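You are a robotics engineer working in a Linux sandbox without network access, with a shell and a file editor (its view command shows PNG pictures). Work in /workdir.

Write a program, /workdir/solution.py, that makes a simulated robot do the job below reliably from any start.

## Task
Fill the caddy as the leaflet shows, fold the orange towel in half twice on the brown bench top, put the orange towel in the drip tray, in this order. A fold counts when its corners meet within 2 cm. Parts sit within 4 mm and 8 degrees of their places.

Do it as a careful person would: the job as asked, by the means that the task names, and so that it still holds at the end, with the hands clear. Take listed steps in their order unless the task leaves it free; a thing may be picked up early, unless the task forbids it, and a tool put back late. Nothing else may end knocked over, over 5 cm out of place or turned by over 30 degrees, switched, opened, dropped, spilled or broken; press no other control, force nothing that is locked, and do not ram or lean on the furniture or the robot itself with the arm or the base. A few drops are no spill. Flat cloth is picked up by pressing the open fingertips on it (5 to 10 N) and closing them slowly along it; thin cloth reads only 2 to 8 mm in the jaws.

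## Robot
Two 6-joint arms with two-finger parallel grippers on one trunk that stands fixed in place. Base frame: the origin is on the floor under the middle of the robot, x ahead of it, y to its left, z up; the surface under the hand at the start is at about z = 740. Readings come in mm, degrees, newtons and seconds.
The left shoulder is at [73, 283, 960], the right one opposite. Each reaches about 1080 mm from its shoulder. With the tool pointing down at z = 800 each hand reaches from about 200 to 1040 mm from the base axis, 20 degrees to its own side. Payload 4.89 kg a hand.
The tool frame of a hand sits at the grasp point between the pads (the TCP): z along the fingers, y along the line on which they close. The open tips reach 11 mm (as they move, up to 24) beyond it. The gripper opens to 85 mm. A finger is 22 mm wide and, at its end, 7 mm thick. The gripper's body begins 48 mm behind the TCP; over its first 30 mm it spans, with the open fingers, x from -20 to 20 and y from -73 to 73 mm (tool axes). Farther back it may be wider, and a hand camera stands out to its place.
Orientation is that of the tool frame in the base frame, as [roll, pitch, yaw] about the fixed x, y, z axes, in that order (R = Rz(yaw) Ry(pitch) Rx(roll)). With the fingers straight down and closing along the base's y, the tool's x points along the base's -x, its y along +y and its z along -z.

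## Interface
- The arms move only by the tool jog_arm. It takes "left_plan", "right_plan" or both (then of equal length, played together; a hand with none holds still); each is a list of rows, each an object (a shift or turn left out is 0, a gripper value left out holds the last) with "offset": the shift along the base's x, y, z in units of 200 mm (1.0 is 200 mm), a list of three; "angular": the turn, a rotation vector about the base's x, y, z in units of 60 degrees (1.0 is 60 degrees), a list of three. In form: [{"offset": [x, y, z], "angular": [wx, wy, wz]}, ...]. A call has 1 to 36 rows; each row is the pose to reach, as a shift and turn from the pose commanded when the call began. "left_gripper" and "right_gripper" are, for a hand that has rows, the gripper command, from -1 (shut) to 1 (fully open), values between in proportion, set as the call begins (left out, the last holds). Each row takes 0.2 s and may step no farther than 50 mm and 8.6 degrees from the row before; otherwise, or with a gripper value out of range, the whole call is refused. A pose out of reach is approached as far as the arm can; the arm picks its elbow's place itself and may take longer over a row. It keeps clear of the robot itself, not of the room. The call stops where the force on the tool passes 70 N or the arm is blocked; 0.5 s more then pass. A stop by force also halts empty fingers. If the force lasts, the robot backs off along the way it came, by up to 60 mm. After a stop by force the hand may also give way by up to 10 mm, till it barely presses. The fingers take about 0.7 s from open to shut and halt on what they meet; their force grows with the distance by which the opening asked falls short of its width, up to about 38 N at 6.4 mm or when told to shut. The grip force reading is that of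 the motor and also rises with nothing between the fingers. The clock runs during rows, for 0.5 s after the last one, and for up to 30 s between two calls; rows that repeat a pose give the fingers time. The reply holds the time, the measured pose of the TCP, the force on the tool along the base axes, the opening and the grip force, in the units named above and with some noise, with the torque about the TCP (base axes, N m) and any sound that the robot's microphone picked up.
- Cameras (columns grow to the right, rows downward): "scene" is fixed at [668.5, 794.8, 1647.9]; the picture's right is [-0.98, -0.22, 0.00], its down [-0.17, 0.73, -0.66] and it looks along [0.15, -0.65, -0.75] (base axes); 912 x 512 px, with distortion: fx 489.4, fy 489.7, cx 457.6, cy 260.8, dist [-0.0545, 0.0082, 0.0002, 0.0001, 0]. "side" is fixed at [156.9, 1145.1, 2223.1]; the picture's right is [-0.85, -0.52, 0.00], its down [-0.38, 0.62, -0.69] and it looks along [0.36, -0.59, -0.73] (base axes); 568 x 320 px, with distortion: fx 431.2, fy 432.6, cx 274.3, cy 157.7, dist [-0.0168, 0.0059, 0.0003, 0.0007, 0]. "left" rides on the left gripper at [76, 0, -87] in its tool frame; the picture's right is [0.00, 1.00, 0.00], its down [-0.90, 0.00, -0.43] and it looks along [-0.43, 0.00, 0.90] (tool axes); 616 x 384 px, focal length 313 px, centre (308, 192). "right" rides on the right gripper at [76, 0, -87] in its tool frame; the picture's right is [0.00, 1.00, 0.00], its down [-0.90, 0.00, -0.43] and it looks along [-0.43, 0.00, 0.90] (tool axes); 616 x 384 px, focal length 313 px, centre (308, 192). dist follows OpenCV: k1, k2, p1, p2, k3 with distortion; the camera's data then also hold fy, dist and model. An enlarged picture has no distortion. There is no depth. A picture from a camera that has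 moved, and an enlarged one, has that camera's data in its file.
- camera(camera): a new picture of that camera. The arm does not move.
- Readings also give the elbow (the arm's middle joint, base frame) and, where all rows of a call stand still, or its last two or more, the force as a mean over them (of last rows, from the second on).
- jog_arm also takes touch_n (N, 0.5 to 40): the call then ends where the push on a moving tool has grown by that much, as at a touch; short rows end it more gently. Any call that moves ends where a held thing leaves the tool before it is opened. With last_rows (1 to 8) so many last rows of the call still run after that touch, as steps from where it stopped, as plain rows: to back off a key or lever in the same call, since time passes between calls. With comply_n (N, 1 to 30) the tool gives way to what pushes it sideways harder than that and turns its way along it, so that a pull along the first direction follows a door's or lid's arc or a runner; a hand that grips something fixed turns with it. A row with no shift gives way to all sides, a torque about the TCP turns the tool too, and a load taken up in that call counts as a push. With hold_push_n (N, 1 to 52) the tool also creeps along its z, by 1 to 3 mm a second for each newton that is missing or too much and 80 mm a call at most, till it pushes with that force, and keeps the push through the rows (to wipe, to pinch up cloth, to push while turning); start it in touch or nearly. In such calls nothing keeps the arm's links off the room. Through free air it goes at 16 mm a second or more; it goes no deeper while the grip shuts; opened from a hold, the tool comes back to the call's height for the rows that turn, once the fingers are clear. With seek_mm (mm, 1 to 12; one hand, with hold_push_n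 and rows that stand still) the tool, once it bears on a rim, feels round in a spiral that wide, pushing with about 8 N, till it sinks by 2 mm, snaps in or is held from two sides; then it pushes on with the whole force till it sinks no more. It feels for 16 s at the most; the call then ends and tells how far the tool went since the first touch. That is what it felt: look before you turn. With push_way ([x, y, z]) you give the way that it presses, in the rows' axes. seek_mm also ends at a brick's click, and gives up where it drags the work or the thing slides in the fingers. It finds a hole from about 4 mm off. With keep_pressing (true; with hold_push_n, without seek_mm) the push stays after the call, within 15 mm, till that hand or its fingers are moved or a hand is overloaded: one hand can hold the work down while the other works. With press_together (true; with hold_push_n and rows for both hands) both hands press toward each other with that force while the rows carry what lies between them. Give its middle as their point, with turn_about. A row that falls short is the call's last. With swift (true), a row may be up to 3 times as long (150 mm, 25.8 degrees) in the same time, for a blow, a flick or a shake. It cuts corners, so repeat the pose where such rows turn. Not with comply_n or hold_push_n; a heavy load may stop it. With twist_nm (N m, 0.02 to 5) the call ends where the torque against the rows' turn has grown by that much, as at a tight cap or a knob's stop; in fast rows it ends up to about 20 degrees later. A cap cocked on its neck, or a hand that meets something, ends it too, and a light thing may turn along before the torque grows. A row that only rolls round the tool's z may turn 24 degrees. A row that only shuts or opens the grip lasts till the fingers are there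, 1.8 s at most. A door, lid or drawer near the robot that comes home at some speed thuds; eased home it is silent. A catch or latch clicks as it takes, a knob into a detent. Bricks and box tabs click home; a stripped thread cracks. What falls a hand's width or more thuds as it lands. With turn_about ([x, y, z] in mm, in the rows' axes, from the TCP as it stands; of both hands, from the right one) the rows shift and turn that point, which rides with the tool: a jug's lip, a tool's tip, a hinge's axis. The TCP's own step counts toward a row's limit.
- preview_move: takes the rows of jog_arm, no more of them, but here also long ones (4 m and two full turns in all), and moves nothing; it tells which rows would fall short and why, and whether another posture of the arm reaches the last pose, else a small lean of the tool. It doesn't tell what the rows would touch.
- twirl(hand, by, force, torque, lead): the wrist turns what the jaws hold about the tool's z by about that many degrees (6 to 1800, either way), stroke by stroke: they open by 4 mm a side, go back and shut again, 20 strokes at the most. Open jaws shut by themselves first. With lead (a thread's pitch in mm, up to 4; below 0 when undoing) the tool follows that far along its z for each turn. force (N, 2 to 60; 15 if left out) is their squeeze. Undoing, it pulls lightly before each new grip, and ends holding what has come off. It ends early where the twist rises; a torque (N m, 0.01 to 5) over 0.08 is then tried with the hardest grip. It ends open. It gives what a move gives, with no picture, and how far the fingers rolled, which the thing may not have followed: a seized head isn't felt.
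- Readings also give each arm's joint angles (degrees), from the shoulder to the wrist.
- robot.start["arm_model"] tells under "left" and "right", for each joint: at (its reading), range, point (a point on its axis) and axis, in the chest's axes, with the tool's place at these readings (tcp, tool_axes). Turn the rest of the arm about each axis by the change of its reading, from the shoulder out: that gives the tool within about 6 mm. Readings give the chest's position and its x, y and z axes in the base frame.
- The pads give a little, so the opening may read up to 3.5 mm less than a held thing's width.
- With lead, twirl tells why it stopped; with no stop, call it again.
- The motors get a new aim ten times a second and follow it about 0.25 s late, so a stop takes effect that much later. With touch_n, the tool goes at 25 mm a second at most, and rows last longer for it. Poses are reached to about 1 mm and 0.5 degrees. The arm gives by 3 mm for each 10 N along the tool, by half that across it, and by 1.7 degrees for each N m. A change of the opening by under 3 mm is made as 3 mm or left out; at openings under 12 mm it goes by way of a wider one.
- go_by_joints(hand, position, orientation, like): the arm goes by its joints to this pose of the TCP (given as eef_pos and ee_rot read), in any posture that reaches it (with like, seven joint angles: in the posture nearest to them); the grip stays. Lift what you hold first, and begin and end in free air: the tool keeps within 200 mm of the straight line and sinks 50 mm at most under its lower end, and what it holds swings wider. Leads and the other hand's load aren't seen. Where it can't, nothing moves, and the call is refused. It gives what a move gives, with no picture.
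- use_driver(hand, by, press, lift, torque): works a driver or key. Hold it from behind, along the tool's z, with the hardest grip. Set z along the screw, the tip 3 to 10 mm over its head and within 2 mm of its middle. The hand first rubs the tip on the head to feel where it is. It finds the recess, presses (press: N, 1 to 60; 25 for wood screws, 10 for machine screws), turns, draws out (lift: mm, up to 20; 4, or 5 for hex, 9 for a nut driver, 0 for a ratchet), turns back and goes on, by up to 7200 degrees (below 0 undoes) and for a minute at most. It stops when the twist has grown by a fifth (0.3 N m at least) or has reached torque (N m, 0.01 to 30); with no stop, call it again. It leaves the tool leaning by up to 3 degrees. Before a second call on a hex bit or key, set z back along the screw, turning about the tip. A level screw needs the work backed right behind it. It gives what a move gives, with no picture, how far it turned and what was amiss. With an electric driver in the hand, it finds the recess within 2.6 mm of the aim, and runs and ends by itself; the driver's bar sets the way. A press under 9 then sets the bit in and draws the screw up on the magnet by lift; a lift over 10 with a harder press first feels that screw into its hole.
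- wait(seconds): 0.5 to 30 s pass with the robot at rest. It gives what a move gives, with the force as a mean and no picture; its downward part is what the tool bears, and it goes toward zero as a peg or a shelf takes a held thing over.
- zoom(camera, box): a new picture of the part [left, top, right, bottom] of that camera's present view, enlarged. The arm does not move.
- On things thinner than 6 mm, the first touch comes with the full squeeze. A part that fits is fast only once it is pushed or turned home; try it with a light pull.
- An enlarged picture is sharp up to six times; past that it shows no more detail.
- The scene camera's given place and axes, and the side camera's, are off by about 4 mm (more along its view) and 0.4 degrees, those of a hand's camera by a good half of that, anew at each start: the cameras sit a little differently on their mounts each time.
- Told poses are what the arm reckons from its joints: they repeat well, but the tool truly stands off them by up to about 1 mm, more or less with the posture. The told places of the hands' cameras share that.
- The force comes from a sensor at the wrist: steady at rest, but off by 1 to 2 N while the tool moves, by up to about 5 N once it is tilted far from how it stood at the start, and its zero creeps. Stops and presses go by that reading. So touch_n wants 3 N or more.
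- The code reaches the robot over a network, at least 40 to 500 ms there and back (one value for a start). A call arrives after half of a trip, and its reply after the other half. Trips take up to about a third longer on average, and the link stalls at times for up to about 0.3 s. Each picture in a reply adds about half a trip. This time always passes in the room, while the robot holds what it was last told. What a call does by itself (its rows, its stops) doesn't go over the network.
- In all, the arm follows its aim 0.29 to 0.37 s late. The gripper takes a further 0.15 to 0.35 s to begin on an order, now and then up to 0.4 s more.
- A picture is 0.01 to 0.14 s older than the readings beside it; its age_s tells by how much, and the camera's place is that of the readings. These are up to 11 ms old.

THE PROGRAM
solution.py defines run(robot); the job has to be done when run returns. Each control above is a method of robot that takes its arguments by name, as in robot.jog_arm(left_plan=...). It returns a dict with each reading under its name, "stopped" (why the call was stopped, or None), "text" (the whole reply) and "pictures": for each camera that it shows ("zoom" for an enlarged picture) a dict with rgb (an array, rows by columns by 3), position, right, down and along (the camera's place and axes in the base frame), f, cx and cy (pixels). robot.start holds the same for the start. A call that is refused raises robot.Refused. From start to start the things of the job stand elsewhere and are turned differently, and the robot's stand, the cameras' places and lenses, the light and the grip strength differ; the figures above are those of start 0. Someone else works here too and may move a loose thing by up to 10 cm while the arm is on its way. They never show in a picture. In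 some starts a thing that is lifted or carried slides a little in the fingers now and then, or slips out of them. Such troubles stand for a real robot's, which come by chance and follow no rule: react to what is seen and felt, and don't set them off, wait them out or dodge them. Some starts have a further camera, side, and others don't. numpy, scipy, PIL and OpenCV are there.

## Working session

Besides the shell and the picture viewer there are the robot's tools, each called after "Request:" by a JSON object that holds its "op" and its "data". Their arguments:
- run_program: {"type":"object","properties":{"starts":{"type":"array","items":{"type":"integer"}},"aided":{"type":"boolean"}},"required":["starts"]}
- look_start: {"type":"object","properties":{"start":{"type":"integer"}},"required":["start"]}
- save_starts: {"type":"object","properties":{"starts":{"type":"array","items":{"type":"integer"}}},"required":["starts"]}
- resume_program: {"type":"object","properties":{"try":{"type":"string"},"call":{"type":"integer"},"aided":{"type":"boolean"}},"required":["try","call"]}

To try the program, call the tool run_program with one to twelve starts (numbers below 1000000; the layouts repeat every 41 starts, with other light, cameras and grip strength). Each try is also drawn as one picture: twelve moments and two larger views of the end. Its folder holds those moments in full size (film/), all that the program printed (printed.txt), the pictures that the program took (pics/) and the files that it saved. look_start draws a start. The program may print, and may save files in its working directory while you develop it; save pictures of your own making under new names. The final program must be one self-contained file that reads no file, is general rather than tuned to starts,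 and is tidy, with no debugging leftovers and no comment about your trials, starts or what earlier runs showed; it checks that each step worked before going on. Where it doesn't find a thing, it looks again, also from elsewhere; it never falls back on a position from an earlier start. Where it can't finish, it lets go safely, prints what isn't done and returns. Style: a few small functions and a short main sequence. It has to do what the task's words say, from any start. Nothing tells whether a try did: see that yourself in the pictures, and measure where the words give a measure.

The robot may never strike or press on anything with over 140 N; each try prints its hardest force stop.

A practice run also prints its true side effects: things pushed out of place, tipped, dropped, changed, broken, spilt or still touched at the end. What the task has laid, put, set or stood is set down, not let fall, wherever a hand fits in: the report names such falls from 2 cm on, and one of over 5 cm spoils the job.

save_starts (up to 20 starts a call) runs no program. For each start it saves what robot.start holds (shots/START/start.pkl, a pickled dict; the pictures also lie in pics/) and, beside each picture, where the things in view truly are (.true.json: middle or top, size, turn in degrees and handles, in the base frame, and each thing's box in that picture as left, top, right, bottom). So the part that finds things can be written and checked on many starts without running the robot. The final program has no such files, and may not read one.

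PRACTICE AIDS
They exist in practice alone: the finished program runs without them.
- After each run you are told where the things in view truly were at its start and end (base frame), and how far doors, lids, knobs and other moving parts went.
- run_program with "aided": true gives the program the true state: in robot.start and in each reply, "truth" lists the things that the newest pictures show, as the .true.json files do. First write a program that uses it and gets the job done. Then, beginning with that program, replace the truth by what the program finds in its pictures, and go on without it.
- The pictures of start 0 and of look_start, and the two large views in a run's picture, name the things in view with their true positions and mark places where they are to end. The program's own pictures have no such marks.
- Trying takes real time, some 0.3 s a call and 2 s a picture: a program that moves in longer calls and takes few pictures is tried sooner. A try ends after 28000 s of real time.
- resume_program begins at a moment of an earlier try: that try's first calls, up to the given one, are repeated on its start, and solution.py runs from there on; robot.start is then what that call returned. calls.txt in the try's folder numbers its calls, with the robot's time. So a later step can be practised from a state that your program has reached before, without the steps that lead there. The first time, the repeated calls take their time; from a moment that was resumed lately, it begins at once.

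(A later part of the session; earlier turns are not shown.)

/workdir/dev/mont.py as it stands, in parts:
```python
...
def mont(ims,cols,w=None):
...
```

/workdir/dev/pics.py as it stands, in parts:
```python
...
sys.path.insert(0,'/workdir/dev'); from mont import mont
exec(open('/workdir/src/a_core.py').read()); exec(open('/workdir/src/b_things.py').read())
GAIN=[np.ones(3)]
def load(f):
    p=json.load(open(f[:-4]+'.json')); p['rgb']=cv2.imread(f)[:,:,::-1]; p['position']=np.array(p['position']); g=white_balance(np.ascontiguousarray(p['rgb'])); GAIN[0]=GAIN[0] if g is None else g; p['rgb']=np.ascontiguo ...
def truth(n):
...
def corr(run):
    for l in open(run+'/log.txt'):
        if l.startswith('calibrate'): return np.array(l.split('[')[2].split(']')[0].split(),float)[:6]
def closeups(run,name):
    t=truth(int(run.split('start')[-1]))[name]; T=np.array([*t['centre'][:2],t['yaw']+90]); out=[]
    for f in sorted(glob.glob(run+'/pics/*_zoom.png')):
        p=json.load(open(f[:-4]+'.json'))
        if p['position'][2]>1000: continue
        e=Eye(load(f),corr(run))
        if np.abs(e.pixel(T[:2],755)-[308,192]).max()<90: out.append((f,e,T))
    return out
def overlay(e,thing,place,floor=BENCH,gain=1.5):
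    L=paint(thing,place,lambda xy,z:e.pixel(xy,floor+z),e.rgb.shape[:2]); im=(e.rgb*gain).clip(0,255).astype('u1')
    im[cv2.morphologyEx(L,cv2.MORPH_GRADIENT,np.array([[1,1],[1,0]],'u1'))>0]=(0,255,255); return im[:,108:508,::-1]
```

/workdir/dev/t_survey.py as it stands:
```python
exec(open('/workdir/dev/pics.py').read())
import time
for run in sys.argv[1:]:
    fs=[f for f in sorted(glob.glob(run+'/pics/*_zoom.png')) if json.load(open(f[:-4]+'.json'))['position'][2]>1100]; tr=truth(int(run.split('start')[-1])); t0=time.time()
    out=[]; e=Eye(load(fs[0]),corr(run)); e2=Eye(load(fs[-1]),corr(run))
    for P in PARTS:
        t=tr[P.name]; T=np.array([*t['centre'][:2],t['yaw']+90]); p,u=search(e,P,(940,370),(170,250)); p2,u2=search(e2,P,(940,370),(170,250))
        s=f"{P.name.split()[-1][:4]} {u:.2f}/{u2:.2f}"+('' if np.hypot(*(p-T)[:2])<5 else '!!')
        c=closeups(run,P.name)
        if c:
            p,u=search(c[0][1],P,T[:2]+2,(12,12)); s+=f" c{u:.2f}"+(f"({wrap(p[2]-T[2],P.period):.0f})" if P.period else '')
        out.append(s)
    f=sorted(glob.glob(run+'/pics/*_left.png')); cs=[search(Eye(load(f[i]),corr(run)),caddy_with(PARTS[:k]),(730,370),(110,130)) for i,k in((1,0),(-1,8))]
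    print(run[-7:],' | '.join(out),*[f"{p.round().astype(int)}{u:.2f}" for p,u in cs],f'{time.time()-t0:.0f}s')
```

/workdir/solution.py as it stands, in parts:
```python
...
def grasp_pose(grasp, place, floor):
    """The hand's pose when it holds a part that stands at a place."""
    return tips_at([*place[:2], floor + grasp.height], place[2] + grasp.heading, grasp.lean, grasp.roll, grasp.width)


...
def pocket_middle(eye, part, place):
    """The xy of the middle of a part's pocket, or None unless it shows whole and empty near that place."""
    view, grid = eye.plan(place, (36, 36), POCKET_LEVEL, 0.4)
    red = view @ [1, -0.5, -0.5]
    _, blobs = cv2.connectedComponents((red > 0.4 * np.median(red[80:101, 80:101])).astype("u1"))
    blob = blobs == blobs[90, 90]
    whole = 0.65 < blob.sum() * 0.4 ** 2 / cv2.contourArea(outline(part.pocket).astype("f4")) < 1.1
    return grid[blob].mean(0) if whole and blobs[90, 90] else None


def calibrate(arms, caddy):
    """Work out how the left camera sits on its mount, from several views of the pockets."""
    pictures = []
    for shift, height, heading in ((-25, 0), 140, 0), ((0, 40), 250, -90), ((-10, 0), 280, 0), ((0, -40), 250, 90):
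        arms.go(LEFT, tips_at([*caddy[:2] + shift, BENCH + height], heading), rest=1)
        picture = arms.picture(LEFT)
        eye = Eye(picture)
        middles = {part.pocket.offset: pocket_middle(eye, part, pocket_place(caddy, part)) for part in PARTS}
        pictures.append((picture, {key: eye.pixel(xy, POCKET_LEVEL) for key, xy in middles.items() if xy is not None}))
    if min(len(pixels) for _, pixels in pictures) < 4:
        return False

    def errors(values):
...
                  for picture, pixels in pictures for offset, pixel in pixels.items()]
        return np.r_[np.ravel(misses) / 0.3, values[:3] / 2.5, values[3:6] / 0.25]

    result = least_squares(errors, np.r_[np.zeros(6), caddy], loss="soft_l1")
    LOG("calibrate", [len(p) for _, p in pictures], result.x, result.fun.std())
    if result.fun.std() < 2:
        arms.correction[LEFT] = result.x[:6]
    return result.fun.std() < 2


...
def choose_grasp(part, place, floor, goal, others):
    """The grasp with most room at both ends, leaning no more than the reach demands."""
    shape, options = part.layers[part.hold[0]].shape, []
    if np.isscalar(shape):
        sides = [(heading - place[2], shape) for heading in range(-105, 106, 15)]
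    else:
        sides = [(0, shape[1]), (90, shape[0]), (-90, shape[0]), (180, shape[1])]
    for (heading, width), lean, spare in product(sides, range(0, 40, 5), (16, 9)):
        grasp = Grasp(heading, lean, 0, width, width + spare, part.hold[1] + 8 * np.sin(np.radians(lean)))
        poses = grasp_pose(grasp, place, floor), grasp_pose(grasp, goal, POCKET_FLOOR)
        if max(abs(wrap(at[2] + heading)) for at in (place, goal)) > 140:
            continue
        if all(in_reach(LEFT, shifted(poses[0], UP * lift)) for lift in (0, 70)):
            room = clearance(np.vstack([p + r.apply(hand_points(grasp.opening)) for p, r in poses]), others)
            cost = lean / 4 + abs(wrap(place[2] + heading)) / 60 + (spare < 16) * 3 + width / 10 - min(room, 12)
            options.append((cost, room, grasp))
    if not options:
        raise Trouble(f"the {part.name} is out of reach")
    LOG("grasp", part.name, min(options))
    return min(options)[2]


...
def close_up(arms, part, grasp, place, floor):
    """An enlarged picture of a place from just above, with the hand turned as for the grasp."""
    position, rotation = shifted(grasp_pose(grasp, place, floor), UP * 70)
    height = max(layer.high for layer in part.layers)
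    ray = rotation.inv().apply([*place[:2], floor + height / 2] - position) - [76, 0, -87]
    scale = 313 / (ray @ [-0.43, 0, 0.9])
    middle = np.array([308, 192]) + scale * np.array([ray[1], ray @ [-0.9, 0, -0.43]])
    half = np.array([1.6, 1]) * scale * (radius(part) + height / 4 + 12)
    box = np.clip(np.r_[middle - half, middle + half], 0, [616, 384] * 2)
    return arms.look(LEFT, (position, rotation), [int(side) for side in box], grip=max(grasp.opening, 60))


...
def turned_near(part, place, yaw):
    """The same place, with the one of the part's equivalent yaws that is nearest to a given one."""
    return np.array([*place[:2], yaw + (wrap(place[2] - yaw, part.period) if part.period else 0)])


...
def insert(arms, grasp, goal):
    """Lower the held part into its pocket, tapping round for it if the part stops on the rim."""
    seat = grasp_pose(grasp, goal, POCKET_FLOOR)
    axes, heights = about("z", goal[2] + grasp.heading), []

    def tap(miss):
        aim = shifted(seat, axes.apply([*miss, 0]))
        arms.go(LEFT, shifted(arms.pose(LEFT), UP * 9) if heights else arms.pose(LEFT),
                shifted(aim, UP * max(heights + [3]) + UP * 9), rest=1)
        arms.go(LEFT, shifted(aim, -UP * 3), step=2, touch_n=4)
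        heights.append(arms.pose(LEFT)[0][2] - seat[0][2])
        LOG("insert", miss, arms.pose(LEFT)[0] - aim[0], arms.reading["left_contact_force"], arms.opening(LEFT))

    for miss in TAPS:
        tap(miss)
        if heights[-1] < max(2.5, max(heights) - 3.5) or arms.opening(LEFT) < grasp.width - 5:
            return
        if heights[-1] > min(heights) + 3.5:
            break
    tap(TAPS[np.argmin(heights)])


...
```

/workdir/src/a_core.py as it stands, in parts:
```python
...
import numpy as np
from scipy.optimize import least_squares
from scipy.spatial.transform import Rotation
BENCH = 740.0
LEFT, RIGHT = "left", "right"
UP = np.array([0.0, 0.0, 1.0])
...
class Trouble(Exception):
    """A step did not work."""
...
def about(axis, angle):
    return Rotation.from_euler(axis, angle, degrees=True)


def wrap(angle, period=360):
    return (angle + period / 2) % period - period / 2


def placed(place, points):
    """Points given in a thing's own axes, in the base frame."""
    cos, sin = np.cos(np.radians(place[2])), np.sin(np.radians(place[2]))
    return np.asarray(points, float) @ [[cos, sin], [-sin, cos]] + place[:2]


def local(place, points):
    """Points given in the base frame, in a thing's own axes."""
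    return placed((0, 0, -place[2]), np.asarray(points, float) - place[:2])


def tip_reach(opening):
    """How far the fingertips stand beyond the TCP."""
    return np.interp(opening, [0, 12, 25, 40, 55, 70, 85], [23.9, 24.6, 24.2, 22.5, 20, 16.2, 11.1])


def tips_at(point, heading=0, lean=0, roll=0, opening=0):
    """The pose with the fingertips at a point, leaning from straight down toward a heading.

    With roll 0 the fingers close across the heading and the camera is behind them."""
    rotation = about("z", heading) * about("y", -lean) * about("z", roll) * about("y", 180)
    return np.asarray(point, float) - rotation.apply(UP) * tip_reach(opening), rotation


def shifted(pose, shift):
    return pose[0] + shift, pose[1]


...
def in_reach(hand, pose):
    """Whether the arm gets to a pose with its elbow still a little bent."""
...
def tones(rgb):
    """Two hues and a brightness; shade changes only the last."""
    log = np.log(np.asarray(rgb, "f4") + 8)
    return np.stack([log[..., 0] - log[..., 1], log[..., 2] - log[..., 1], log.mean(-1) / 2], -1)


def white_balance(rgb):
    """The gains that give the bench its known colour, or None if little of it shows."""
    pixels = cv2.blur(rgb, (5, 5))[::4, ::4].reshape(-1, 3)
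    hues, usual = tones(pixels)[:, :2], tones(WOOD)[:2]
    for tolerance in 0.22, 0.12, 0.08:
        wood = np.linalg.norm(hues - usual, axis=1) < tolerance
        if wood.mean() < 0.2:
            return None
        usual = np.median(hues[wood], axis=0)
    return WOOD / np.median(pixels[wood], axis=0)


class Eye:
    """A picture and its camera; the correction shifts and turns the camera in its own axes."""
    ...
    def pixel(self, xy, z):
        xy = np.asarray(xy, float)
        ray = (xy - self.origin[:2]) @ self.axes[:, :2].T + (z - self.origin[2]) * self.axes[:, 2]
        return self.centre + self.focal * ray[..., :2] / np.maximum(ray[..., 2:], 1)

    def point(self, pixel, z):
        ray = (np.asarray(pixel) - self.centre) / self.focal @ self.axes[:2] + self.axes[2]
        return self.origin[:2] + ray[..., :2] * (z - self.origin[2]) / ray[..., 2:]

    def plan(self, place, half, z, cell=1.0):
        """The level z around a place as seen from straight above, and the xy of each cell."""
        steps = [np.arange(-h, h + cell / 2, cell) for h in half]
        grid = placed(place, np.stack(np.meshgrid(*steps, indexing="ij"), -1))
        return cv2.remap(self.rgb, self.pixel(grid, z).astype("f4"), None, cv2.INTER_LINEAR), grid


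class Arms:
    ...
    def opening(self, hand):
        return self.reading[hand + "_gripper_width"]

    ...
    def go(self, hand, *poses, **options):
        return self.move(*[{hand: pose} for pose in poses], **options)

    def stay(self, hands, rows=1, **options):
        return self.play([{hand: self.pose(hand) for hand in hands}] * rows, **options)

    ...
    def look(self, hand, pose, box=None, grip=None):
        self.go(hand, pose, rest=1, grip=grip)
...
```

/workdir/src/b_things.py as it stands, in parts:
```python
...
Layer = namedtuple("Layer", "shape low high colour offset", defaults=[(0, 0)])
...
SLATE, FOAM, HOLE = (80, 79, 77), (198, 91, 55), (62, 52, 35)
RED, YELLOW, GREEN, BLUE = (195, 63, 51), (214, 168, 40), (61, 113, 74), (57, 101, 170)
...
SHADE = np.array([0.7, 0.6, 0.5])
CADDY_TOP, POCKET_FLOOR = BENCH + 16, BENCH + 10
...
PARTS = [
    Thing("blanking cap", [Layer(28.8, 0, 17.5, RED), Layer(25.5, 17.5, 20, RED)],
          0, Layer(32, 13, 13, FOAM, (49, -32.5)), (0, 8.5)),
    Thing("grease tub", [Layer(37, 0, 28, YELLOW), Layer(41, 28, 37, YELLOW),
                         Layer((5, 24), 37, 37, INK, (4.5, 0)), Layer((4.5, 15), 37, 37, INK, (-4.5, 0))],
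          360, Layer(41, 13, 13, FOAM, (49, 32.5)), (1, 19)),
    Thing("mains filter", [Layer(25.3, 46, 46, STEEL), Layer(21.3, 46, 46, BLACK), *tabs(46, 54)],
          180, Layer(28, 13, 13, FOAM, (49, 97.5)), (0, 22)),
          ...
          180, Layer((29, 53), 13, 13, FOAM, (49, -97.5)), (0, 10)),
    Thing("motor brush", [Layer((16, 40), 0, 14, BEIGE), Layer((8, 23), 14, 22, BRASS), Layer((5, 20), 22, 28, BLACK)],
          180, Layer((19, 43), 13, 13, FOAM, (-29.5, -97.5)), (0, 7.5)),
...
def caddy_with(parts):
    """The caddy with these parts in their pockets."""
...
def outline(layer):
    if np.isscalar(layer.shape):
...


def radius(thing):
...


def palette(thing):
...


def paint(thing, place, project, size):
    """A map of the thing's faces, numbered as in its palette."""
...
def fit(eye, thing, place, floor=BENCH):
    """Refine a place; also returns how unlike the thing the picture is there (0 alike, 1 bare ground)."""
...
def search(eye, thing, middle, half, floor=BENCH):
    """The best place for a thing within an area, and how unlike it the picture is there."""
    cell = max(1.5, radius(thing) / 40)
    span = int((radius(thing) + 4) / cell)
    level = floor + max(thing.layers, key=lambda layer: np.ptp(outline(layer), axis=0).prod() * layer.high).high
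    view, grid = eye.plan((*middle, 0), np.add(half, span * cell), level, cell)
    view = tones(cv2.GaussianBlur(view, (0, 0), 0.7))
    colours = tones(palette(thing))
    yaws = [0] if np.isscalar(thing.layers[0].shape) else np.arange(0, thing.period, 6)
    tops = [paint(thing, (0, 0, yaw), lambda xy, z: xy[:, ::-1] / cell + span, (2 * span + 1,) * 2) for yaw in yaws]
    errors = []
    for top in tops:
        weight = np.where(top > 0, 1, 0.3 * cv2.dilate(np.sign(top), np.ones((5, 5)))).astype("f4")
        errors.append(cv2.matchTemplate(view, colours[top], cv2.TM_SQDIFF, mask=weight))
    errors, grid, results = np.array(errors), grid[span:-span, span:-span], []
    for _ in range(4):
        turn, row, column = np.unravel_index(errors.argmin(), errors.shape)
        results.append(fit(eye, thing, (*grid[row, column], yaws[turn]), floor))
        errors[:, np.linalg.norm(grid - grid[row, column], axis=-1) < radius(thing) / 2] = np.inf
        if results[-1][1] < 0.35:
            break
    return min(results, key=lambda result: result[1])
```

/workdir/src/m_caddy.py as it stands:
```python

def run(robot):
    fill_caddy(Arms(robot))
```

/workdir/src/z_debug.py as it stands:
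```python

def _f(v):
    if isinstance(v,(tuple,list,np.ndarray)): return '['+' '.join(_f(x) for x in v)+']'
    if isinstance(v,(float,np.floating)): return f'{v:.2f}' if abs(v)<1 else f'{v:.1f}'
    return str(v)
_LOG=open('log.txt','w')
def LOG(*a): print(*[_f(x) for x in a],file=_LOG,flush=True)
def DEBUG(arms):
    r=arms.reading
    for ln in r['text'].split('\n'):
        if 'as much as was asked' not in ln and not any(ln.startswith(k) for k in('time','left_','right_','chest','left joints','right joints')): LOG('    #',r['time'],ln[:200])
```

```bash
cd /workdir; cat > /tmp/a.py <<'EOF'
exec(open('/workdir/dev/pics.py').read())
run='runs/036_start2'; fs=[f for f in sorted(glob.glob(run+'/pics/*_zoom.png')) if json.load(open(f[:-4]+'.json'))['position'][2]>1100]
e=Eye(load(fs[0]),corr(run)); p,u=fit(e,PARTS[2],np.array([871,219,33.])); print(p,u)
ims=[cv2.resize(e.rgb[95:155,75:135].clip(0,255).astype('u1')[:,:,::-1],(400,384))]
for n in(4,1):
    f,e,T=closeups(f'runs/036_start{n}','grease tub')[0]; p,u=search(e,PARTS[1],T[:2],(12,12)); print(p-T,u); ims.append(overlay(e,PARTS[1],p,gain=1))
f,e,T=closeups(f'runs/036_start3','motor brush')[0]; p,u=search(e,PARTS[6],T[:2],(12,12)); print(p-T,u); ims.append(overlay(e,PARTS[6],p,gain=1))
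cv2.imwrite('v/a.png',mont(ims,4))
for P in PARTS:
    acc={}
    for run in glob.glob('runs/036_start*'):
        c=closeups(run,P.name)
        if not c: continue
        f,e,T=c[0]; p,u=search(e,P,T[:2],(12,12)); L=paint(P,p,lambda xy,z:e.pixel(xy,740+z),(384,616))
        for k in np.unique(L)[1:]: acc.setdefault(int(k),[]).append(np.exp(np.log(e.rgb[L==k]+8).mean(0))-8)
    print(P.name,*[f"{k}:{np.median(v,0).astype(int).tolist()}~{palette(P)[k].astype(int).tolist()}".replace(' ','') for k,v in acc.items()])
EOF
python3 /tmp/a.py
```

```text
[870.5 218.7  31. ] 0.5786677882455792
[-1.         -2.         -1.73170732] 0.6323286601380992
[ 1.          0.3        -3.19512195] 0.27507123796692
[0.1       1.3       0.0809611] 0.5153274536686083
blanking cap 1:[122,46,29]~[136,37,25] 2:[159,52,41]~[195,63,51] 3:[174,57,47]~[136,37,25] 4:[188,57,47]~[195,63,51]
grease tub 1:[137,102,27]~[149,100,20] 3:[151,112,27]~[149,100,20] 4:[203,159,40]~[214,168,40] 6:[123,100,37]~[140,112,34] 8:[127,103,38]~[140,112,34]
mains filter 2:[144,135,119]~[145,138,126] 4:[46,43,39]~[50,48,46] 5:[25,19,9]~[96,64,25] 6:[97,73,31]~[138,108,50] 7:[29,21,9]~[96,64,25] 8:[112,81,33]~[138,108,50]
thermostat 1:[113,78,27]~[66,45,12] 2:[90,78,26]~[95,76,24] 3:[54,76,41]~[42,67,37] 4:[56,100,64]~[61,113,74] 5:[45,69,26]~[96,64,25] 6:[107,98,43]~[138,108,50] 7:[46,71,28]~[96,64,25] 8:[106,98,42]~[138,108,50]
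sealed bearing 1:[105,82,54]~[101,82,63] 2:[137,123,111]~[145,138,126] 4:[179,62,51]~[195,63,51] 6:[132,119,106]~[145,138,126] 8:[39,28,17]~[62,52,35]
door catch 1:[33,26,17]~[35,28,23] 2:[53,51,46]~[50,48,46] 3:[69,64,52]~[171,142,106] 4:[212,200,173]~[245,238,212] 6:[65,64,58]~[50,48,46]
motor brush 1:[88,69,41]~[124,91,54] 2:[150,130,91]~[178,152,108] 3:[106,75,25]~[96,64,25] 4:[129,102,42]~[138,108,50] 5:[28,24,18]~[35,28,23] 6:[65,63,58]~[50,48,46]
tape reel 1:[63,70,96]~[39,60,85] 2:[58,96,157]~[57,101,170] 4:[218,209,185]~[245,238,212] 6:[68,57,42]~[62,52,35]
```

View /workdir/v/a.png

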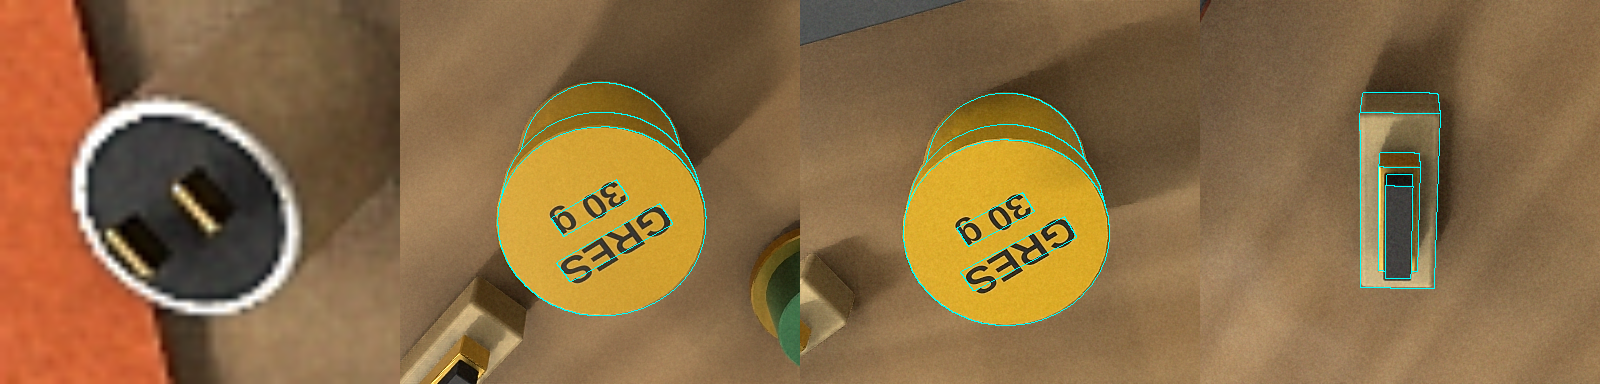

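```bash
cd /workdir/src && python3 - <<'EOF'
s=open('b_things.py').read()
s=s.replace("RED, YELLOW, GREEN, BLUE = (195, 63, 51), (214, 168, 40), (61, 113, 74), (57, 101, 170)","RED, YELLOW, GREEN, BLUE = (190, 62, 51), (210, 165, 48), (61, 108, 70), (60, 100, 165)")
s=s.replace("BLACK, WHITE, STEEL, BRASS = (50, 48, 46), (245, 238, 212), (145, 138, 126), (138, 108, 50)","BLACK, WHITE, STEEL, BRASS = (53, 51, 48), (232, 224, 200), (150, 141, 128), (138, 110, 50)")
s=s.replace("BEIGE, INK, FLANGE = (178, 152, 108), (140, 112, 34), (95, 76, 24)","BEIGE, INK, FLANGE, CHROME = (168, 144, 102), (128, 104, 40), (115, 92, 32), (182, 176, 163)")
s=s.replace("Layer(25.3, 46, 46, STEEL)","Layer(25.3, 46, 46, CHROME)")
s=s.replace("Layer((5, 24), 37, 37, INK, (4.5, 0)), Layer((4.5, 15), 37, 37, INK, (-4.5, 0))]","Layer((5.6, 24), 37, 37, INK, (4.7, 0)), Layer((5, 8), 37, 37, INK, (-4.2, 3.7)),\n                         Layer((5, 3.6), 37, 37, INK, (-5.6, -5.8))]")
s=s.replace("for _ in range(4):\n        turn, row","for _ in range(6):\n        turn, row").replace("results[-1][1] < 0.35","results[-1][1] < 0.42")
open('b_things.py','w').write(s)
EOF
cd ..; python3 dev/t_survey.py runs/036_start* runs/035_start0 | cut -c1-230 & cat > /tmp/a.py <<'EOF'
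exec(open('/workdir/dev/pics.py').read())
M=np.full((8,9),9.)
for run in ['runs/036_start1','runs/036_start3','runs/036_start4']:
    for j,Q in enumerate(PARTS):
        f,e,T=closeups(run,Q.name)[0]
        for i,P in enumerate(PARTS):
            if i!=j: M[i,j]=min(M[i,j],search(e,P,T[:2],(12,12))[1])
print(M.round(2)[:,:8])
EOF
python3 /tmp/a.py; wait
```

```text
_start1 cap 0.40/1.55 c0.22 | tub 0.60/1.99 c0.38(1) | filt 0.38/1.03 c0.41(0) | ther 0.28/1.41 c0.19(-0) | bear 0.22/0.82 c0.35 | catc 0.25/1.05 c0.24(1) | brus 0.39/0.67 c0.40(0) | reel 0.15/0.14 c0.15 [711 370   0]0.24 [711 370
_start2 cap 0.21/1.41 c0.20 | tub 0.39/1.82 c0.27(-0) | filt 0.51/0.49 | ther 0.18/1.29 c0.20(-1) | bear 0.19/0.69 c0.15 | catc 0.21/0.84 c0.30(-0) | brus 0.35/0.76 c0.37(-0) | reel 0.14/0.13 c0.13 [709 370   0]0.24 [709 371   0]0
_start3 cap 0.47/1.66 c0.20 | tub 0.65/1.92 c0.43(1) | filt 0.36/0.91 c0.35(-1) | ther 0.28/1.39 c0.29(2) | bear 0.20/0.80 c0.22 | catc 0.20/0.76 c0.20(0) | brus 0.38/0.76 c0.51(-0) | reel 0.13/0.14 c0.16 [710 371   0]0.24 [709 37
_start4 cap 0.36/1.34 c0.20 | tub 0.51/1.61 c0.36(-0) | filt 0.33/0.96 c0.31(0) | ther 0.23/1.36 c0.16(-0) | bear 0.21/0.65 c0.17 | catc 0.20/1.00 c0.28(-1) | brus 0.30/0.65 c0.32(-0) | reel 0.14/0.13 c0.14 [708 369   0]0.25 [708 
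_start5 cap 0.32/1.18 c0.19 | tub 0.45/1.92 c0.34(0) | filt 0.21/0.91 c0.36(-2) | ther 0.23/1.37 c0.20(2) | bear 0.18/0.73 c0.20 | catc 0.15/0.98 c0.21(-0) | brus 0.35/0.69 c0.40(-1) | reel 0.14/0.15 c0.14 [711 370   0]0.23 [710 3
_start6 cap 0.37/1.46 c0.21 | tub 0.83/1.66 c0.73(-1) | filt 0.29/0.92 c0.38(-0) | ther 0.31/1.41 c0.17(1) | bear 0.18/0.93 c0.16 | catc 0.19/0.91 c0.21(-0) | brus 0.32/0.68 c0.41(-0) | reel 0.14/0.13 c0.14 [708 370   0]0.23 [708 
_start0 cap 0.29/1.21 c0.20 | tub 0.67/1.96 c0.28(-2) | filt 0.34/0.92 c0.34(0) | ther 0.23/1.27 c0.17(-2) | bear 0.21/0.66 c0.12 | catc 0.18/0.91 c0.27(0) | brus 0.28/0.67 c0.36(-0) | reel 0.14/0.14 c0.16 [710 370   0]0.25 [710 3
Still running in the background as job /tmp/bash_jobs.1000/466188986bbb (pid 4368).
```

```bash
kill -- -$(cat /tmp/bash_jobs.1000/466188986bbb/pid) 2>/dev/null; cd /workdir; sed -i 's/np.asarray(rgb, "f4") + 8)/np.asarray(rgb, "f4") + 24)/; s/for tolerance in 0.22, 0.12, 0.08/for tolerance in 0.19, 0.1, 0.07/' src/a_core.py; sed -i 's/(210, 165, 48)/(210, 165, 42)/' src/b_things.py; export OMP_NUM_THREADS=1 OPENBLAS_NUM_THREADS=1; python3 - <<'EOF'
exec(open('/workdir/dev/pics.py').read())
import cProfile,pstats
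f,e,T=closeups('runs/036_start1','grease tub')[0]
cProfile.run('print(search(e,PARTS[1],T[:2],(12,12)),search(e,PARTS[2],T[:2],(12,12)))','/tmp/p'); pstats.Stats('/tmp/p').sort_stats('tottime').print_stats(6)
EOF
timeout 500 python3 dev/t_survey.py runs/036_start* runs/035_start0 | cut -c1-200
```

```text
(array([834.2       , 486.3       ,  19.09756098]), np.float64(0.26663718435833467)) (array([848.5, 477.5, -87.5]), np.float64(1.778083247954385))
Fri Dec 25 19:16:58 2026    /tmp/p

         522634 function calls (522620 primitive calls) in 4.793 seconds

   Ordered by: internal time
   List reduced from 197 to 6 due to restriction <6>

   ncalls  tottime  percall  cumtime  percall filename:lineno(function)
    10763    1.513    0.000    1.513    0.000 {method 'reduce' of 'numpy.ufunc' objects}
     1058    1.219    0.001    4.369    0.004 <string>:117(unlikeness)
     1067    0.270    0.000    0.270    0.000 {GaussianBlur}
    13874    0.188    0.000    0.191    0.000 <string>:109(pixel)
     1058    0.154    0.000    0.154    0.000 {method 'partition' of 'numpy.ndarray' objects}


_start1 cap 0.36/1.54 c0.20 | tub 0.25/1.68 c0.27(0) | filt 0.38/1.05 c0.40(0) | ther 0.24/1.31 c0.17(-0) | bear 0.17/0.82 c0.27 | catc 0.23/0.97 c0.21(1) | brus 0.38/0.67 c0.42(0) | reel 0.14/0.12 c0
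_start2 cap 0.21/1.31 c0.18 | tub 0.19/1.89 c0.30(-0) | filt 0.51/0.49 | ther 0.16/1.31 c0.19(-1) | bear 0.15/0.74 c0.12 | catc 0.18/0.86 c0.26(-0) | brus 0.35/0.71 c0.44(-0) | reel 0.12/0.11 c0.11 [7
_start3 cap 0.42/1.39 c0.18 | tub 0.28/1.81 c0.23(1) | filt 0.35/0.88 c0.34(-1) | ther 0.25/1.37 c0.25(2) | bear 0.16/0.80 c0.17 | catc 0.18/0.77 c0.17(0) | brus 0.38/0.78 c0.50(0) | reel 0.12/0.12 c0
_start4 cap 0.33/2.27 c0.18 | tub 0.18/1.80 c0.44(-0) | filt 0.32/0.98 c0.31(0) | ther 0.20/1.39 c0.16(0) | bear 0.16/0.65 c0.13 | catc 0.18/0.93 c0.24(-1) | brus 0.30/0.62 c0.33(-0) | reel 0.12/0.12 
_start5 cap 0.30/1.27 c0.17 | tub 0.20/1.87 c0.20(0) | filt 0.20/0.88 c0.35(0) | ther 0.21/1.33 c0.19(2) | bear 0.15/0.73 c0.16 | catc 0.14/0.85 c0.18(-0) | brus 0.35/0.69 c0.41(-1) | reel 0.13/0.14 c
_start6 cap 0.34/1.25 c0.19 | tub 0.34/1.96 c0.35(-1) | filt 0.29/0.91 c0.36(-0) | ther 0.26/1.45 c0.16(-1) | bear 0.14/0.93 c0.13 | catc 0.17/0.87 c0.19(-0) | brus 0.34/0.62 c0.42(-0) | reel 0.12/0.1
_start0 cap 0.28/1.23 c0.18 | tub 0.27/2.19 c0.23(-1) | filt 0.34/0.90 c0.34(0) | ther 0.20/1.27 c0.16(0) | bear 0.17/0.66 c0.10 | catc 0.16/0.84 c0.23(0) | brus 0.29/0.66 c0.37(-0) | reel 0.12/0.12 c
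```

```bash
cd /workdir/src && cat > c_caddy.py <<'EOF'

# ---------------------------------------------------------------- finding the caddy and its parts

SURE, LIKELY = 0.58, 0.75
POCKET_LEVEL = (CADDY_TOP + POCKET_FLOOR) / 2
CLEAR_OF_FINGERS = [116, 10, 500, 250]


def overlook(middle, height):
    """The pose from which a hand's camera sees the bench around a point."""
    lean = np.clip((middle[0] - 820) / 12, 0, 25)
    return tips_at([middle[0] + 48 - height * (0.25 + lean / 55), middle[1], BENCH + height], 0, lean)


def pocket_place(caddy, part):
    return np.array([*placed(caddy, part.pocket.offset), caddy[2]])


def find_caddy(arms, seated, last=None):
    middles = [(730, 370), (730, 520), (730, 200), (880, 370), (730, 0)]
    for middle in middles if last is None else [last[:2]] + middles:
        eye = arms.look(LEFT, overlook(middle, 240), grip=85)
        place, unlike = search(eye, caddy_with(seated), middle, (110, 130))
        LOG("scan", place, unlike)
        if unlike < SURE:
            return place
    raise Trouble("the caddy was not found")


def floor_under(part, xy, caddy):
    if np.linalg.norm(xy - pocket_place(caddy, part)[:2]) < 10:
        return POCKET_FLOOR
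    return CADDY_TOP if (np.abs(local(caddy, xy)) < (80, 135)).all() else BENCH


def find_parts(arms, parts, caddy):
    """(part, place, floor) of the loose parts in sight, looking round until the first of them is among these."""
    best = {}
    for middle in (940, 370), caddy[:2], (900, 170), (900, 540), (720, 170), (720, 540):
        eye = arms.look(LEFT, overlook(middle, 320), CLEAR_OF_FINGERS, grip=85)
        for part in parts:
            if part.name in best and best[part.name][0] < SURE:
                continue
            place, unlike = search(eye, part, middle, (170, 250))
            floor = floor_under(part, place[:2], caddy)
            if floor > BENCH:
                place, unlike = search(eye, part, place[:2], (15, 15), floor)
            if unlike < best.get(part.name, [LIKELY])[0]:
                best[part.name] = unlike, (part, place, floor)
        LOG("survey", *[f"{name[-4:]}@{place[0]:.0f},{place[1]:.0f}:{unlike:.2f}" for name, (unlike, (_, place, _)) in best.items()])
        if best.get(parts[0].name, [np.inf])[0] < SURE:
            break
    if parts[0].name not in best:
        raise Trouble(f"the {parts[0].name} was not found standing anywhere")
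    return [best[part.name][1] for part in parts if part.name in best]


def pocket_middle(eye, part, place):
    """The xy of the middle of a part's pocket, or None unless it shows whole and empty near that place."""
    view, grid = eye.plan(place, (36, 36), POCKET_LEVEL, 0.4)
    red = view @ [1, -0.5, -0.5]
    _, blobs = cv2.connectedComponents((red > 0.4 * np.median(red[80:101, 80:101])).astype("u1"))
    blob = blobs == blobs[90, 90]
    whole = 0.65 < blob.sum() * 0.4 ** 2 / cv2.contourArea(outline(part.pocket).astype("f4")) < 1.1
    return grid[blob].mean(0) if whole and blobs[90, 90] else None


def calibrate(arms, caddy):
    """Work out how the left camera sits on its mount, from several views of the pockets."""
    sightings = []
    for shift, height, heading in ((-25, 0), 140, 0), ((0, 40), 250, -90), ((-10, 0), 280, 0), ((0, -40), 250, 90):
        arms.go(LEFT, tips_at([*caddy[:2] + shift, BENCH + height], heading), rest=1)
        picture = arms.picture(LEFT)
        eye = Eye(picture)
        middles = {part.pocket.offset: pocket_middle(eye, part, pocket_place(caddy, part)) for part in PARTS}
        seen = [(picture, offset, eye.pixel(xy, POCKET_LEVEL)) for offset, xy in middles.items() if xy is not None]
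        if len(seen) < 4:
            return False
        sightings += seen

    def errors(values):
        misses = [Eye(picture, values[:6]).point(pixel, POCKET_LEVEL) - placed(values[6:], offset)
                  for picture, offset, pixel in sightings]
        return np.r_[np.ravel(misses) / 0.3, values[:3] / 2.5, values[3:6] / 0.25]

    result = least_squares(errors, np.r_[np.zeros(6), caddy], loss="soft_l1")
    LOG("calibrate", [len(sightings)], result.x, result.fun.std())
    if result.fun.std() > 2:
        return False
    arms.correction[LEFT] = result.x[:6]
    return True


# ---------------------------------------------------------------- planning a part's move

# heading: of the hand against the part. height: of the fingertips over the part's foot.
Grasp = namedtuple("Grasp", "heading lean width opening height")
HOVER = UP * 75


def grasp_pose(grasp, place, floor):
    """The hand's pose when it holds a part that stands at a place."""
    return tips_at([*place[:2], floor + grasp.height], place[2] + grasp.heading, grasp.lean, opening=grasp.width)


def hand_points(pose, opening):
    """Points on the fingers and the camera."""
    profile = [(0, 7, 11), (8, 14, 11), (38, 14, 11), (48, 33, 14), (70, 40, 20)]
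    fingers = [(x * breadth, side * (opening / 2 + y * thickness), tip_reach(opening) - height)
               for height, thickness, breadth in profile for x, y, side in product((-1, 0, 1), (0, 1), (-1, 1))]
    return pose[0] + pose[1].apply(fingers + list(product((62, 98), (-15, 15), [-80])))


def gaps(points, things):
    """How far points lie beside and above each solid layer of the things, given as (thing, place, floor)."""
    beside, above = [], []
    for thing, place, floor in things:
        for layer in thing.layers[:3]:
            half, rounding = (0, layer.shape / 2) if np.isscalar(layer.shape) else (np.divide(layer.shape, 2), 0)
            outside = np.maximum(np.abs(local(place, points[..., :2]) - layer.offset) - half, 0)
            beside.append(np.linalg.norm(outside, axis=-1) - rounding)
            above.append(points[..., 2] - floor - layer.high)
    return np.array(beside), np.array(above)


def choose_grasp(part, place, floor, goal, others):
    """The grasp with most room at both ends, leaning no more than the reach demands."""
    shape, options = part.layers[part.hold[0]].shape, []
    if np.isscalar(shape):
        sides = [(heading - place[2], shape) for heading in range(-105, 106, 15)]
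    else:
        sides = [(0, shape[1]), (90, shape[0]), (-90, shape[0]), (180, shape[1])]
    for (heading, width), lean, spare in product(sides, range(0, 40, 5), (16, 9)):
        grasp = Grasp(heading, lean, width, width + spare, part.hold[1] + 8 * np.sin(np.radians(lean)))
        poses = grasp_pose(grasp, place, floor), grasp_pose(grasp, goal, POCKET_FLOOR)
        turns = [abs(wrap(end[2] + heading)) for end in (place, goal)]
        if max(turns) < 140 and in_reach(LEFT, poses[0]) and in_reach(LEFT, shifted(poses[0], HOVER)):
            points = np.vstack([hand_points(pose, grasp.opening) for pose in poses])
            room = np.maximum(*gaps(points, others)).min(initial=12)
            options.append((lean / 4 + turns[0] / 60 + (16 - spare) / 2 + width / 10 - room, grasp))
    if not options:
        raise Trouble(f"the {part.name} is out of reach")
    LOG("grasp", min(options))
    return min(options)[1]


def choose_route(part, grasp, place, goal, caddy, others):
    """Poses that carry a part low over the bench and the caddy, round tall things rather than over them."""
    detours = [[]] + [[(x, y)] for x, y in product((-30, 120), (-190, -65, 65, 190))]
    detours += [[(120, y), (-30, y)] for y in (-190, 190)]
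    foot, routes = np.vstack([outline(part.layers[0]), [0, 0]]), []
    for detour in detours:
        corners = np.array([place[:2], *[placed(caddy, corner) for corner in detour], goal[:2]])
        way = np.r_[0, np.linalg.norm(np.diff(corners, axis=0), axis=1).cumsum()] + np.arange(len(corners)) / 1000
        marks = np.linspace(0, way[-1], int(way[-1] / 16) + 2)
        stops = np.c_[np.interp(marks, way, corners[:, 0]), np.interp(marks, way, corners[:, 1]),
                      np.linspace(place[2], goal[2], len(marks))]
        points = np.array([np.vstack([hand_points(grasp_pose(grasp, stop, 0), grasp.width),
                                      np.c_[placed(stop, foot), np.zeros(len(foot))]]) for stop in stops])
        beside, above = gaps(points, others + [(caddy_with([]), caddy, BENCH)])
        levels = maximum_filter1d(np.where(beside < 10, -above, BENCH).max(axis=(0, 2), initial=BENCH), 3) + 11
        routes.append((((levels - BENCH) ** 2).sum(), [grasp_pose(grasp, *stop) for stop in zip(stops, levels)]))
    LOG("route", np.argmin([r[0] for r in routes]), max(p[0][2] for p in min(routes, key=lambda route: route[0])[1]) - grasp_pose(grasp, place, BENCH)[0][2])
    return min(routes, key=lambda route: route[0])[1]


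# ---------------------------------------------------------------- filling the caddy

TAPS = [(0, 0), (1.8, 0), (-1.8, 0), (0.9, 1.6), (-0.9, -1.6), (-0.9, 1.6), (0.9, -1.6),
        (3.6, 0), (-3.6, 0), (5.4, 0), (-5.4, 0), (2.7, 1.6), (-2.7, -1.6), (-2.7, 1.6), (2.7, -1.6)]


def turned_near(part, place, yaw):
    """The same place, with the one of the part's equivalent yaws that is nearest to a given one."""
    return np.array([*place[:2], yaw + (wrap(place[2] - yaw, part.period) if part.period else 0)])


def close_up(arms, part, grasp, place, floor):
    """An enlarged picture of a place from just above, with the hand turned as for the grasp."""
    position, rotation = shifted(grasp_pose(grasp, place, floor), HOVER)
    height = max(layer.high for layer in part.layers)
    ray = rotation.inv().apply([*place[:2], floor + height / 2] - position) - [76, 0, -87]
    scale = 313 / (ray @ [-0.43, 0, 0.9])
    middle = np.array([308, 192]) + scale * np.array([ray[1], ray @ [-0.9, 0, -0.43]])
    half = np.array([1.6, 1]) * scale * (radius(part) + height / 4 + 12)
    box = np.clip(np.r_[middle - half, middle + half], 0, [616, 384] * 2)
    return arms.look(LEFT, (position, rotation), [int(side) for side in box], grip=max(grasp.opening, 60))


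def inspect(arms, part, grasp, place, floor):
    """The exact place of a part that is expected at a place, or None if it is not there."""
    found, unlike = search(close_up(arms, part, grasp, place, floor), part, place[:2], (12, 12), floor)
    LOG("close", found, unlike)
    return turned_near(part, found, place[2]) if unlike < LIKELY + (floor > BENCH) * 0.2 else None


def pick(arms, part, grasp, place, floor):
    """Close the fingers on a part; True if they then have its width between them."""
    pose = grasp_pose(grasp, place, floor)
    above = max(layer.high for layer in part.layers) - grasp.height + 10
    arms.go(LEFT, shifted(pose, UP * above), grip=grasp.opening, rest=2)
    if not arms.go(LEFT, pose, step=8, touch_n=8, rest=1) and arms.pose(LEFT)[0][2] > pose[0][2] + 3:
        return False
    arms.stay([LEFT], grip=0)
    LOG("gripped", arms.opening(LEFT), grasp.width, arms.pose(LEFT)[0] - pose[0])
    return abs(arms.opening(LEFT) - grasp.width) < 5


def insert(arms, grasp, goal):
    """Lower the held part into its pocket, tapping round for it if the part stops on the rim."""
    seat = grasp_pose(grasp, goal, POCKET_FLOOR)
    axes, heights = about("z", goal[2] + grasp.heading), []

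    def tap(miss):
        aim = shifted(seat, axes.apply([*miss, 0]))
        clear = shifted(arms.pose(LEFT), UP * 9 * bool(heights))
        arms.go(LEFT, clear, shifted(aim, UP * (max(heights + [5]) + 8)), rest=1)
        arms.go(LEFT, shifted(aim, -UP * 3), step=2, touch_n=4)
        heights.append(arms.pose(LEFT)[0][2] - seat[0][2])
        LOG("insert", miss, arms.pose(LEFT)[0] - aim[0], arms.reading["left_contact_force"], arms.opening(LEFT))

    for miss in TAPS:
        tap(miss)
        if heights[-1] < max(2.5, max(heights) - 4) or arms.opening(LEFT) < grasp.width - 5:
            return
        if heights[-1] > min(heights) + 4:
            break
    tap(TAPS[np.argmin(heights)])


def stow(arms, part, caddy, seated):
    """One try at moving a part into its pocket; True if it is then seen to sit there."""
    (_, place, floor), *others = find_parts(arms, PARTS[PARTS.index(part):], caddy)
    others += [(other, pocket_place(caddy, other), POCKET_FLOOR) for other in seated]
    goal = pocket_place(caddy, part)
    place = turned_near(part, place, goal[2])
    grasp = choose_grasp(part, place, floor, goal, others)
    middle = pocket_middle(close_up(arms, part, grasp, goal, POCKET_FLOOR), part, goal)
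    LOG("pocket", None if middle is None else middle - pocket_place((710, 370, 0), part)[:2])
    if middle is not None:
        goal[:2] = middle
    elif floor == BENCH:
        return False
    for _ in range(3):
        expected, place = place, inspect(arms, part, grasp, place, floor)
        if place is None:
            return False
        if (np.abs(place - expected) < (5, 5, 12)).all():
            break
        grasp = choose_grasp(part, place, floor, goal, others)
    route = choose_route(part, grasp, place, goal, caddy, others)
    carried = pick(arms, part, grasp, place, floor) and arms.go(LEFT, *route, step=20)
    if carried:
        insert(arms, grasp, goal)
    arms.stay([LEFT], 3, grip=grasp.width + 9)
    arms.go(LEFT, shifted(arms.pose(LEFT), HOVER))
    seen = inspect(arms, part, grasp, goal, POCKET_FLOOR) if carried else None
    LOG("seat", [99] if seen is None else seen - goal)
    return seen is not None and np.hypot(*(seen - goal)[:2]) < 3 and abs(seen[2] - goal[2]) < 6.5


def fill_caddy(arms):
    """Seat the parts in the order of the leaflet; returns what could not be done."""
    caddy, seated, undone = find_caddy(arms, []), [], []
    if not calibrate(arms, caddy):
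        calibrate(arms, find_caddy(arms, []))
    for part in PARTS:
        try:
            for _ in range(5):
                LOG("=====", part.name)
                caddy = find_caddy(arms, seated, caddy)
                if stow(arms, part, caddy, seated):
                    seated.append(part)
                    break
            else:
                raise Trouble(f"the {part.name} is not seen to sit in its pocket")
        except Trouble as trouble:
            undone.append(str(trouble))
    return undone

EOF
sed -i 's/^from scipy.optimize import least_squares/from scipy.ndimage import maximum_filter1d\nfrom scipy.optimize import least_squares/' a_core.py
printf '\ndef run(robot):\n    print(fill_caddy(Arms(robot)))\n' > m_caddy.py
cat a_core.py b_things.py c_caddy.py m_caddy.py z_debug.py > ../solution.py; cd ..
cat > dev/clog.py <<'EOF'
import sys,glob,re
for run in sys.argv[1:]:
    line='## '+run
    for l in open(f'/workdir/{run}/log.txt'):
        w=l.replace('[',' ').replace(']',' ').split()
        if w[0]=='=====': line+='\n '+w[-1][:4]
        elif w[0]=='survey': line+=' s'+(w[1].split(':')[1][1:] if len(w)>1 else '-')
        elif w[0]=='close': line+=' c'+w[-1].lstrip('0')
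        elif w[0]=='grasp': line+=f' g({float(w[2]):.0f},{w[3]})'
        elif w[0]=='pocket': line+=' pNone' if w[1]=='None' else ''
        elif w[0]=='gripped': line+=f' w{float(w[1])-float(w[2]):.0f}'
        elif w[0]=='route': line+=f' r{w[1]}^{float(w[2]):.0f}'
        elif w[0]=='insert': line+=f' i{float(w[5]):.0f}'
        elif w[0]=='seat': line+=' @'+','.join(f'{round(float(x))}' for x in w[1:])
        elif w[0]=='scan':
            if float(w[-1])>.4: line+=' scan'+w[-1]
        elif w[0]=='calibrate': line+=' cal '+w[1]+' '+w[-1]
        elif w[0]=='TOWEL': break
        else: line+=' {'+l.strip()[:90]+'}'
    L=line.split('\n'); print(L[0])
    for i,x in enumerate(L[1:]):
        if x.count(' i')!=1 or '{' in x or '@99' in x or 'None' in x or x.count(' s')>1 or '-v' in sys.argv[0] or len(L)!=9: print(x)
EOF
```

```text
(no output)
```

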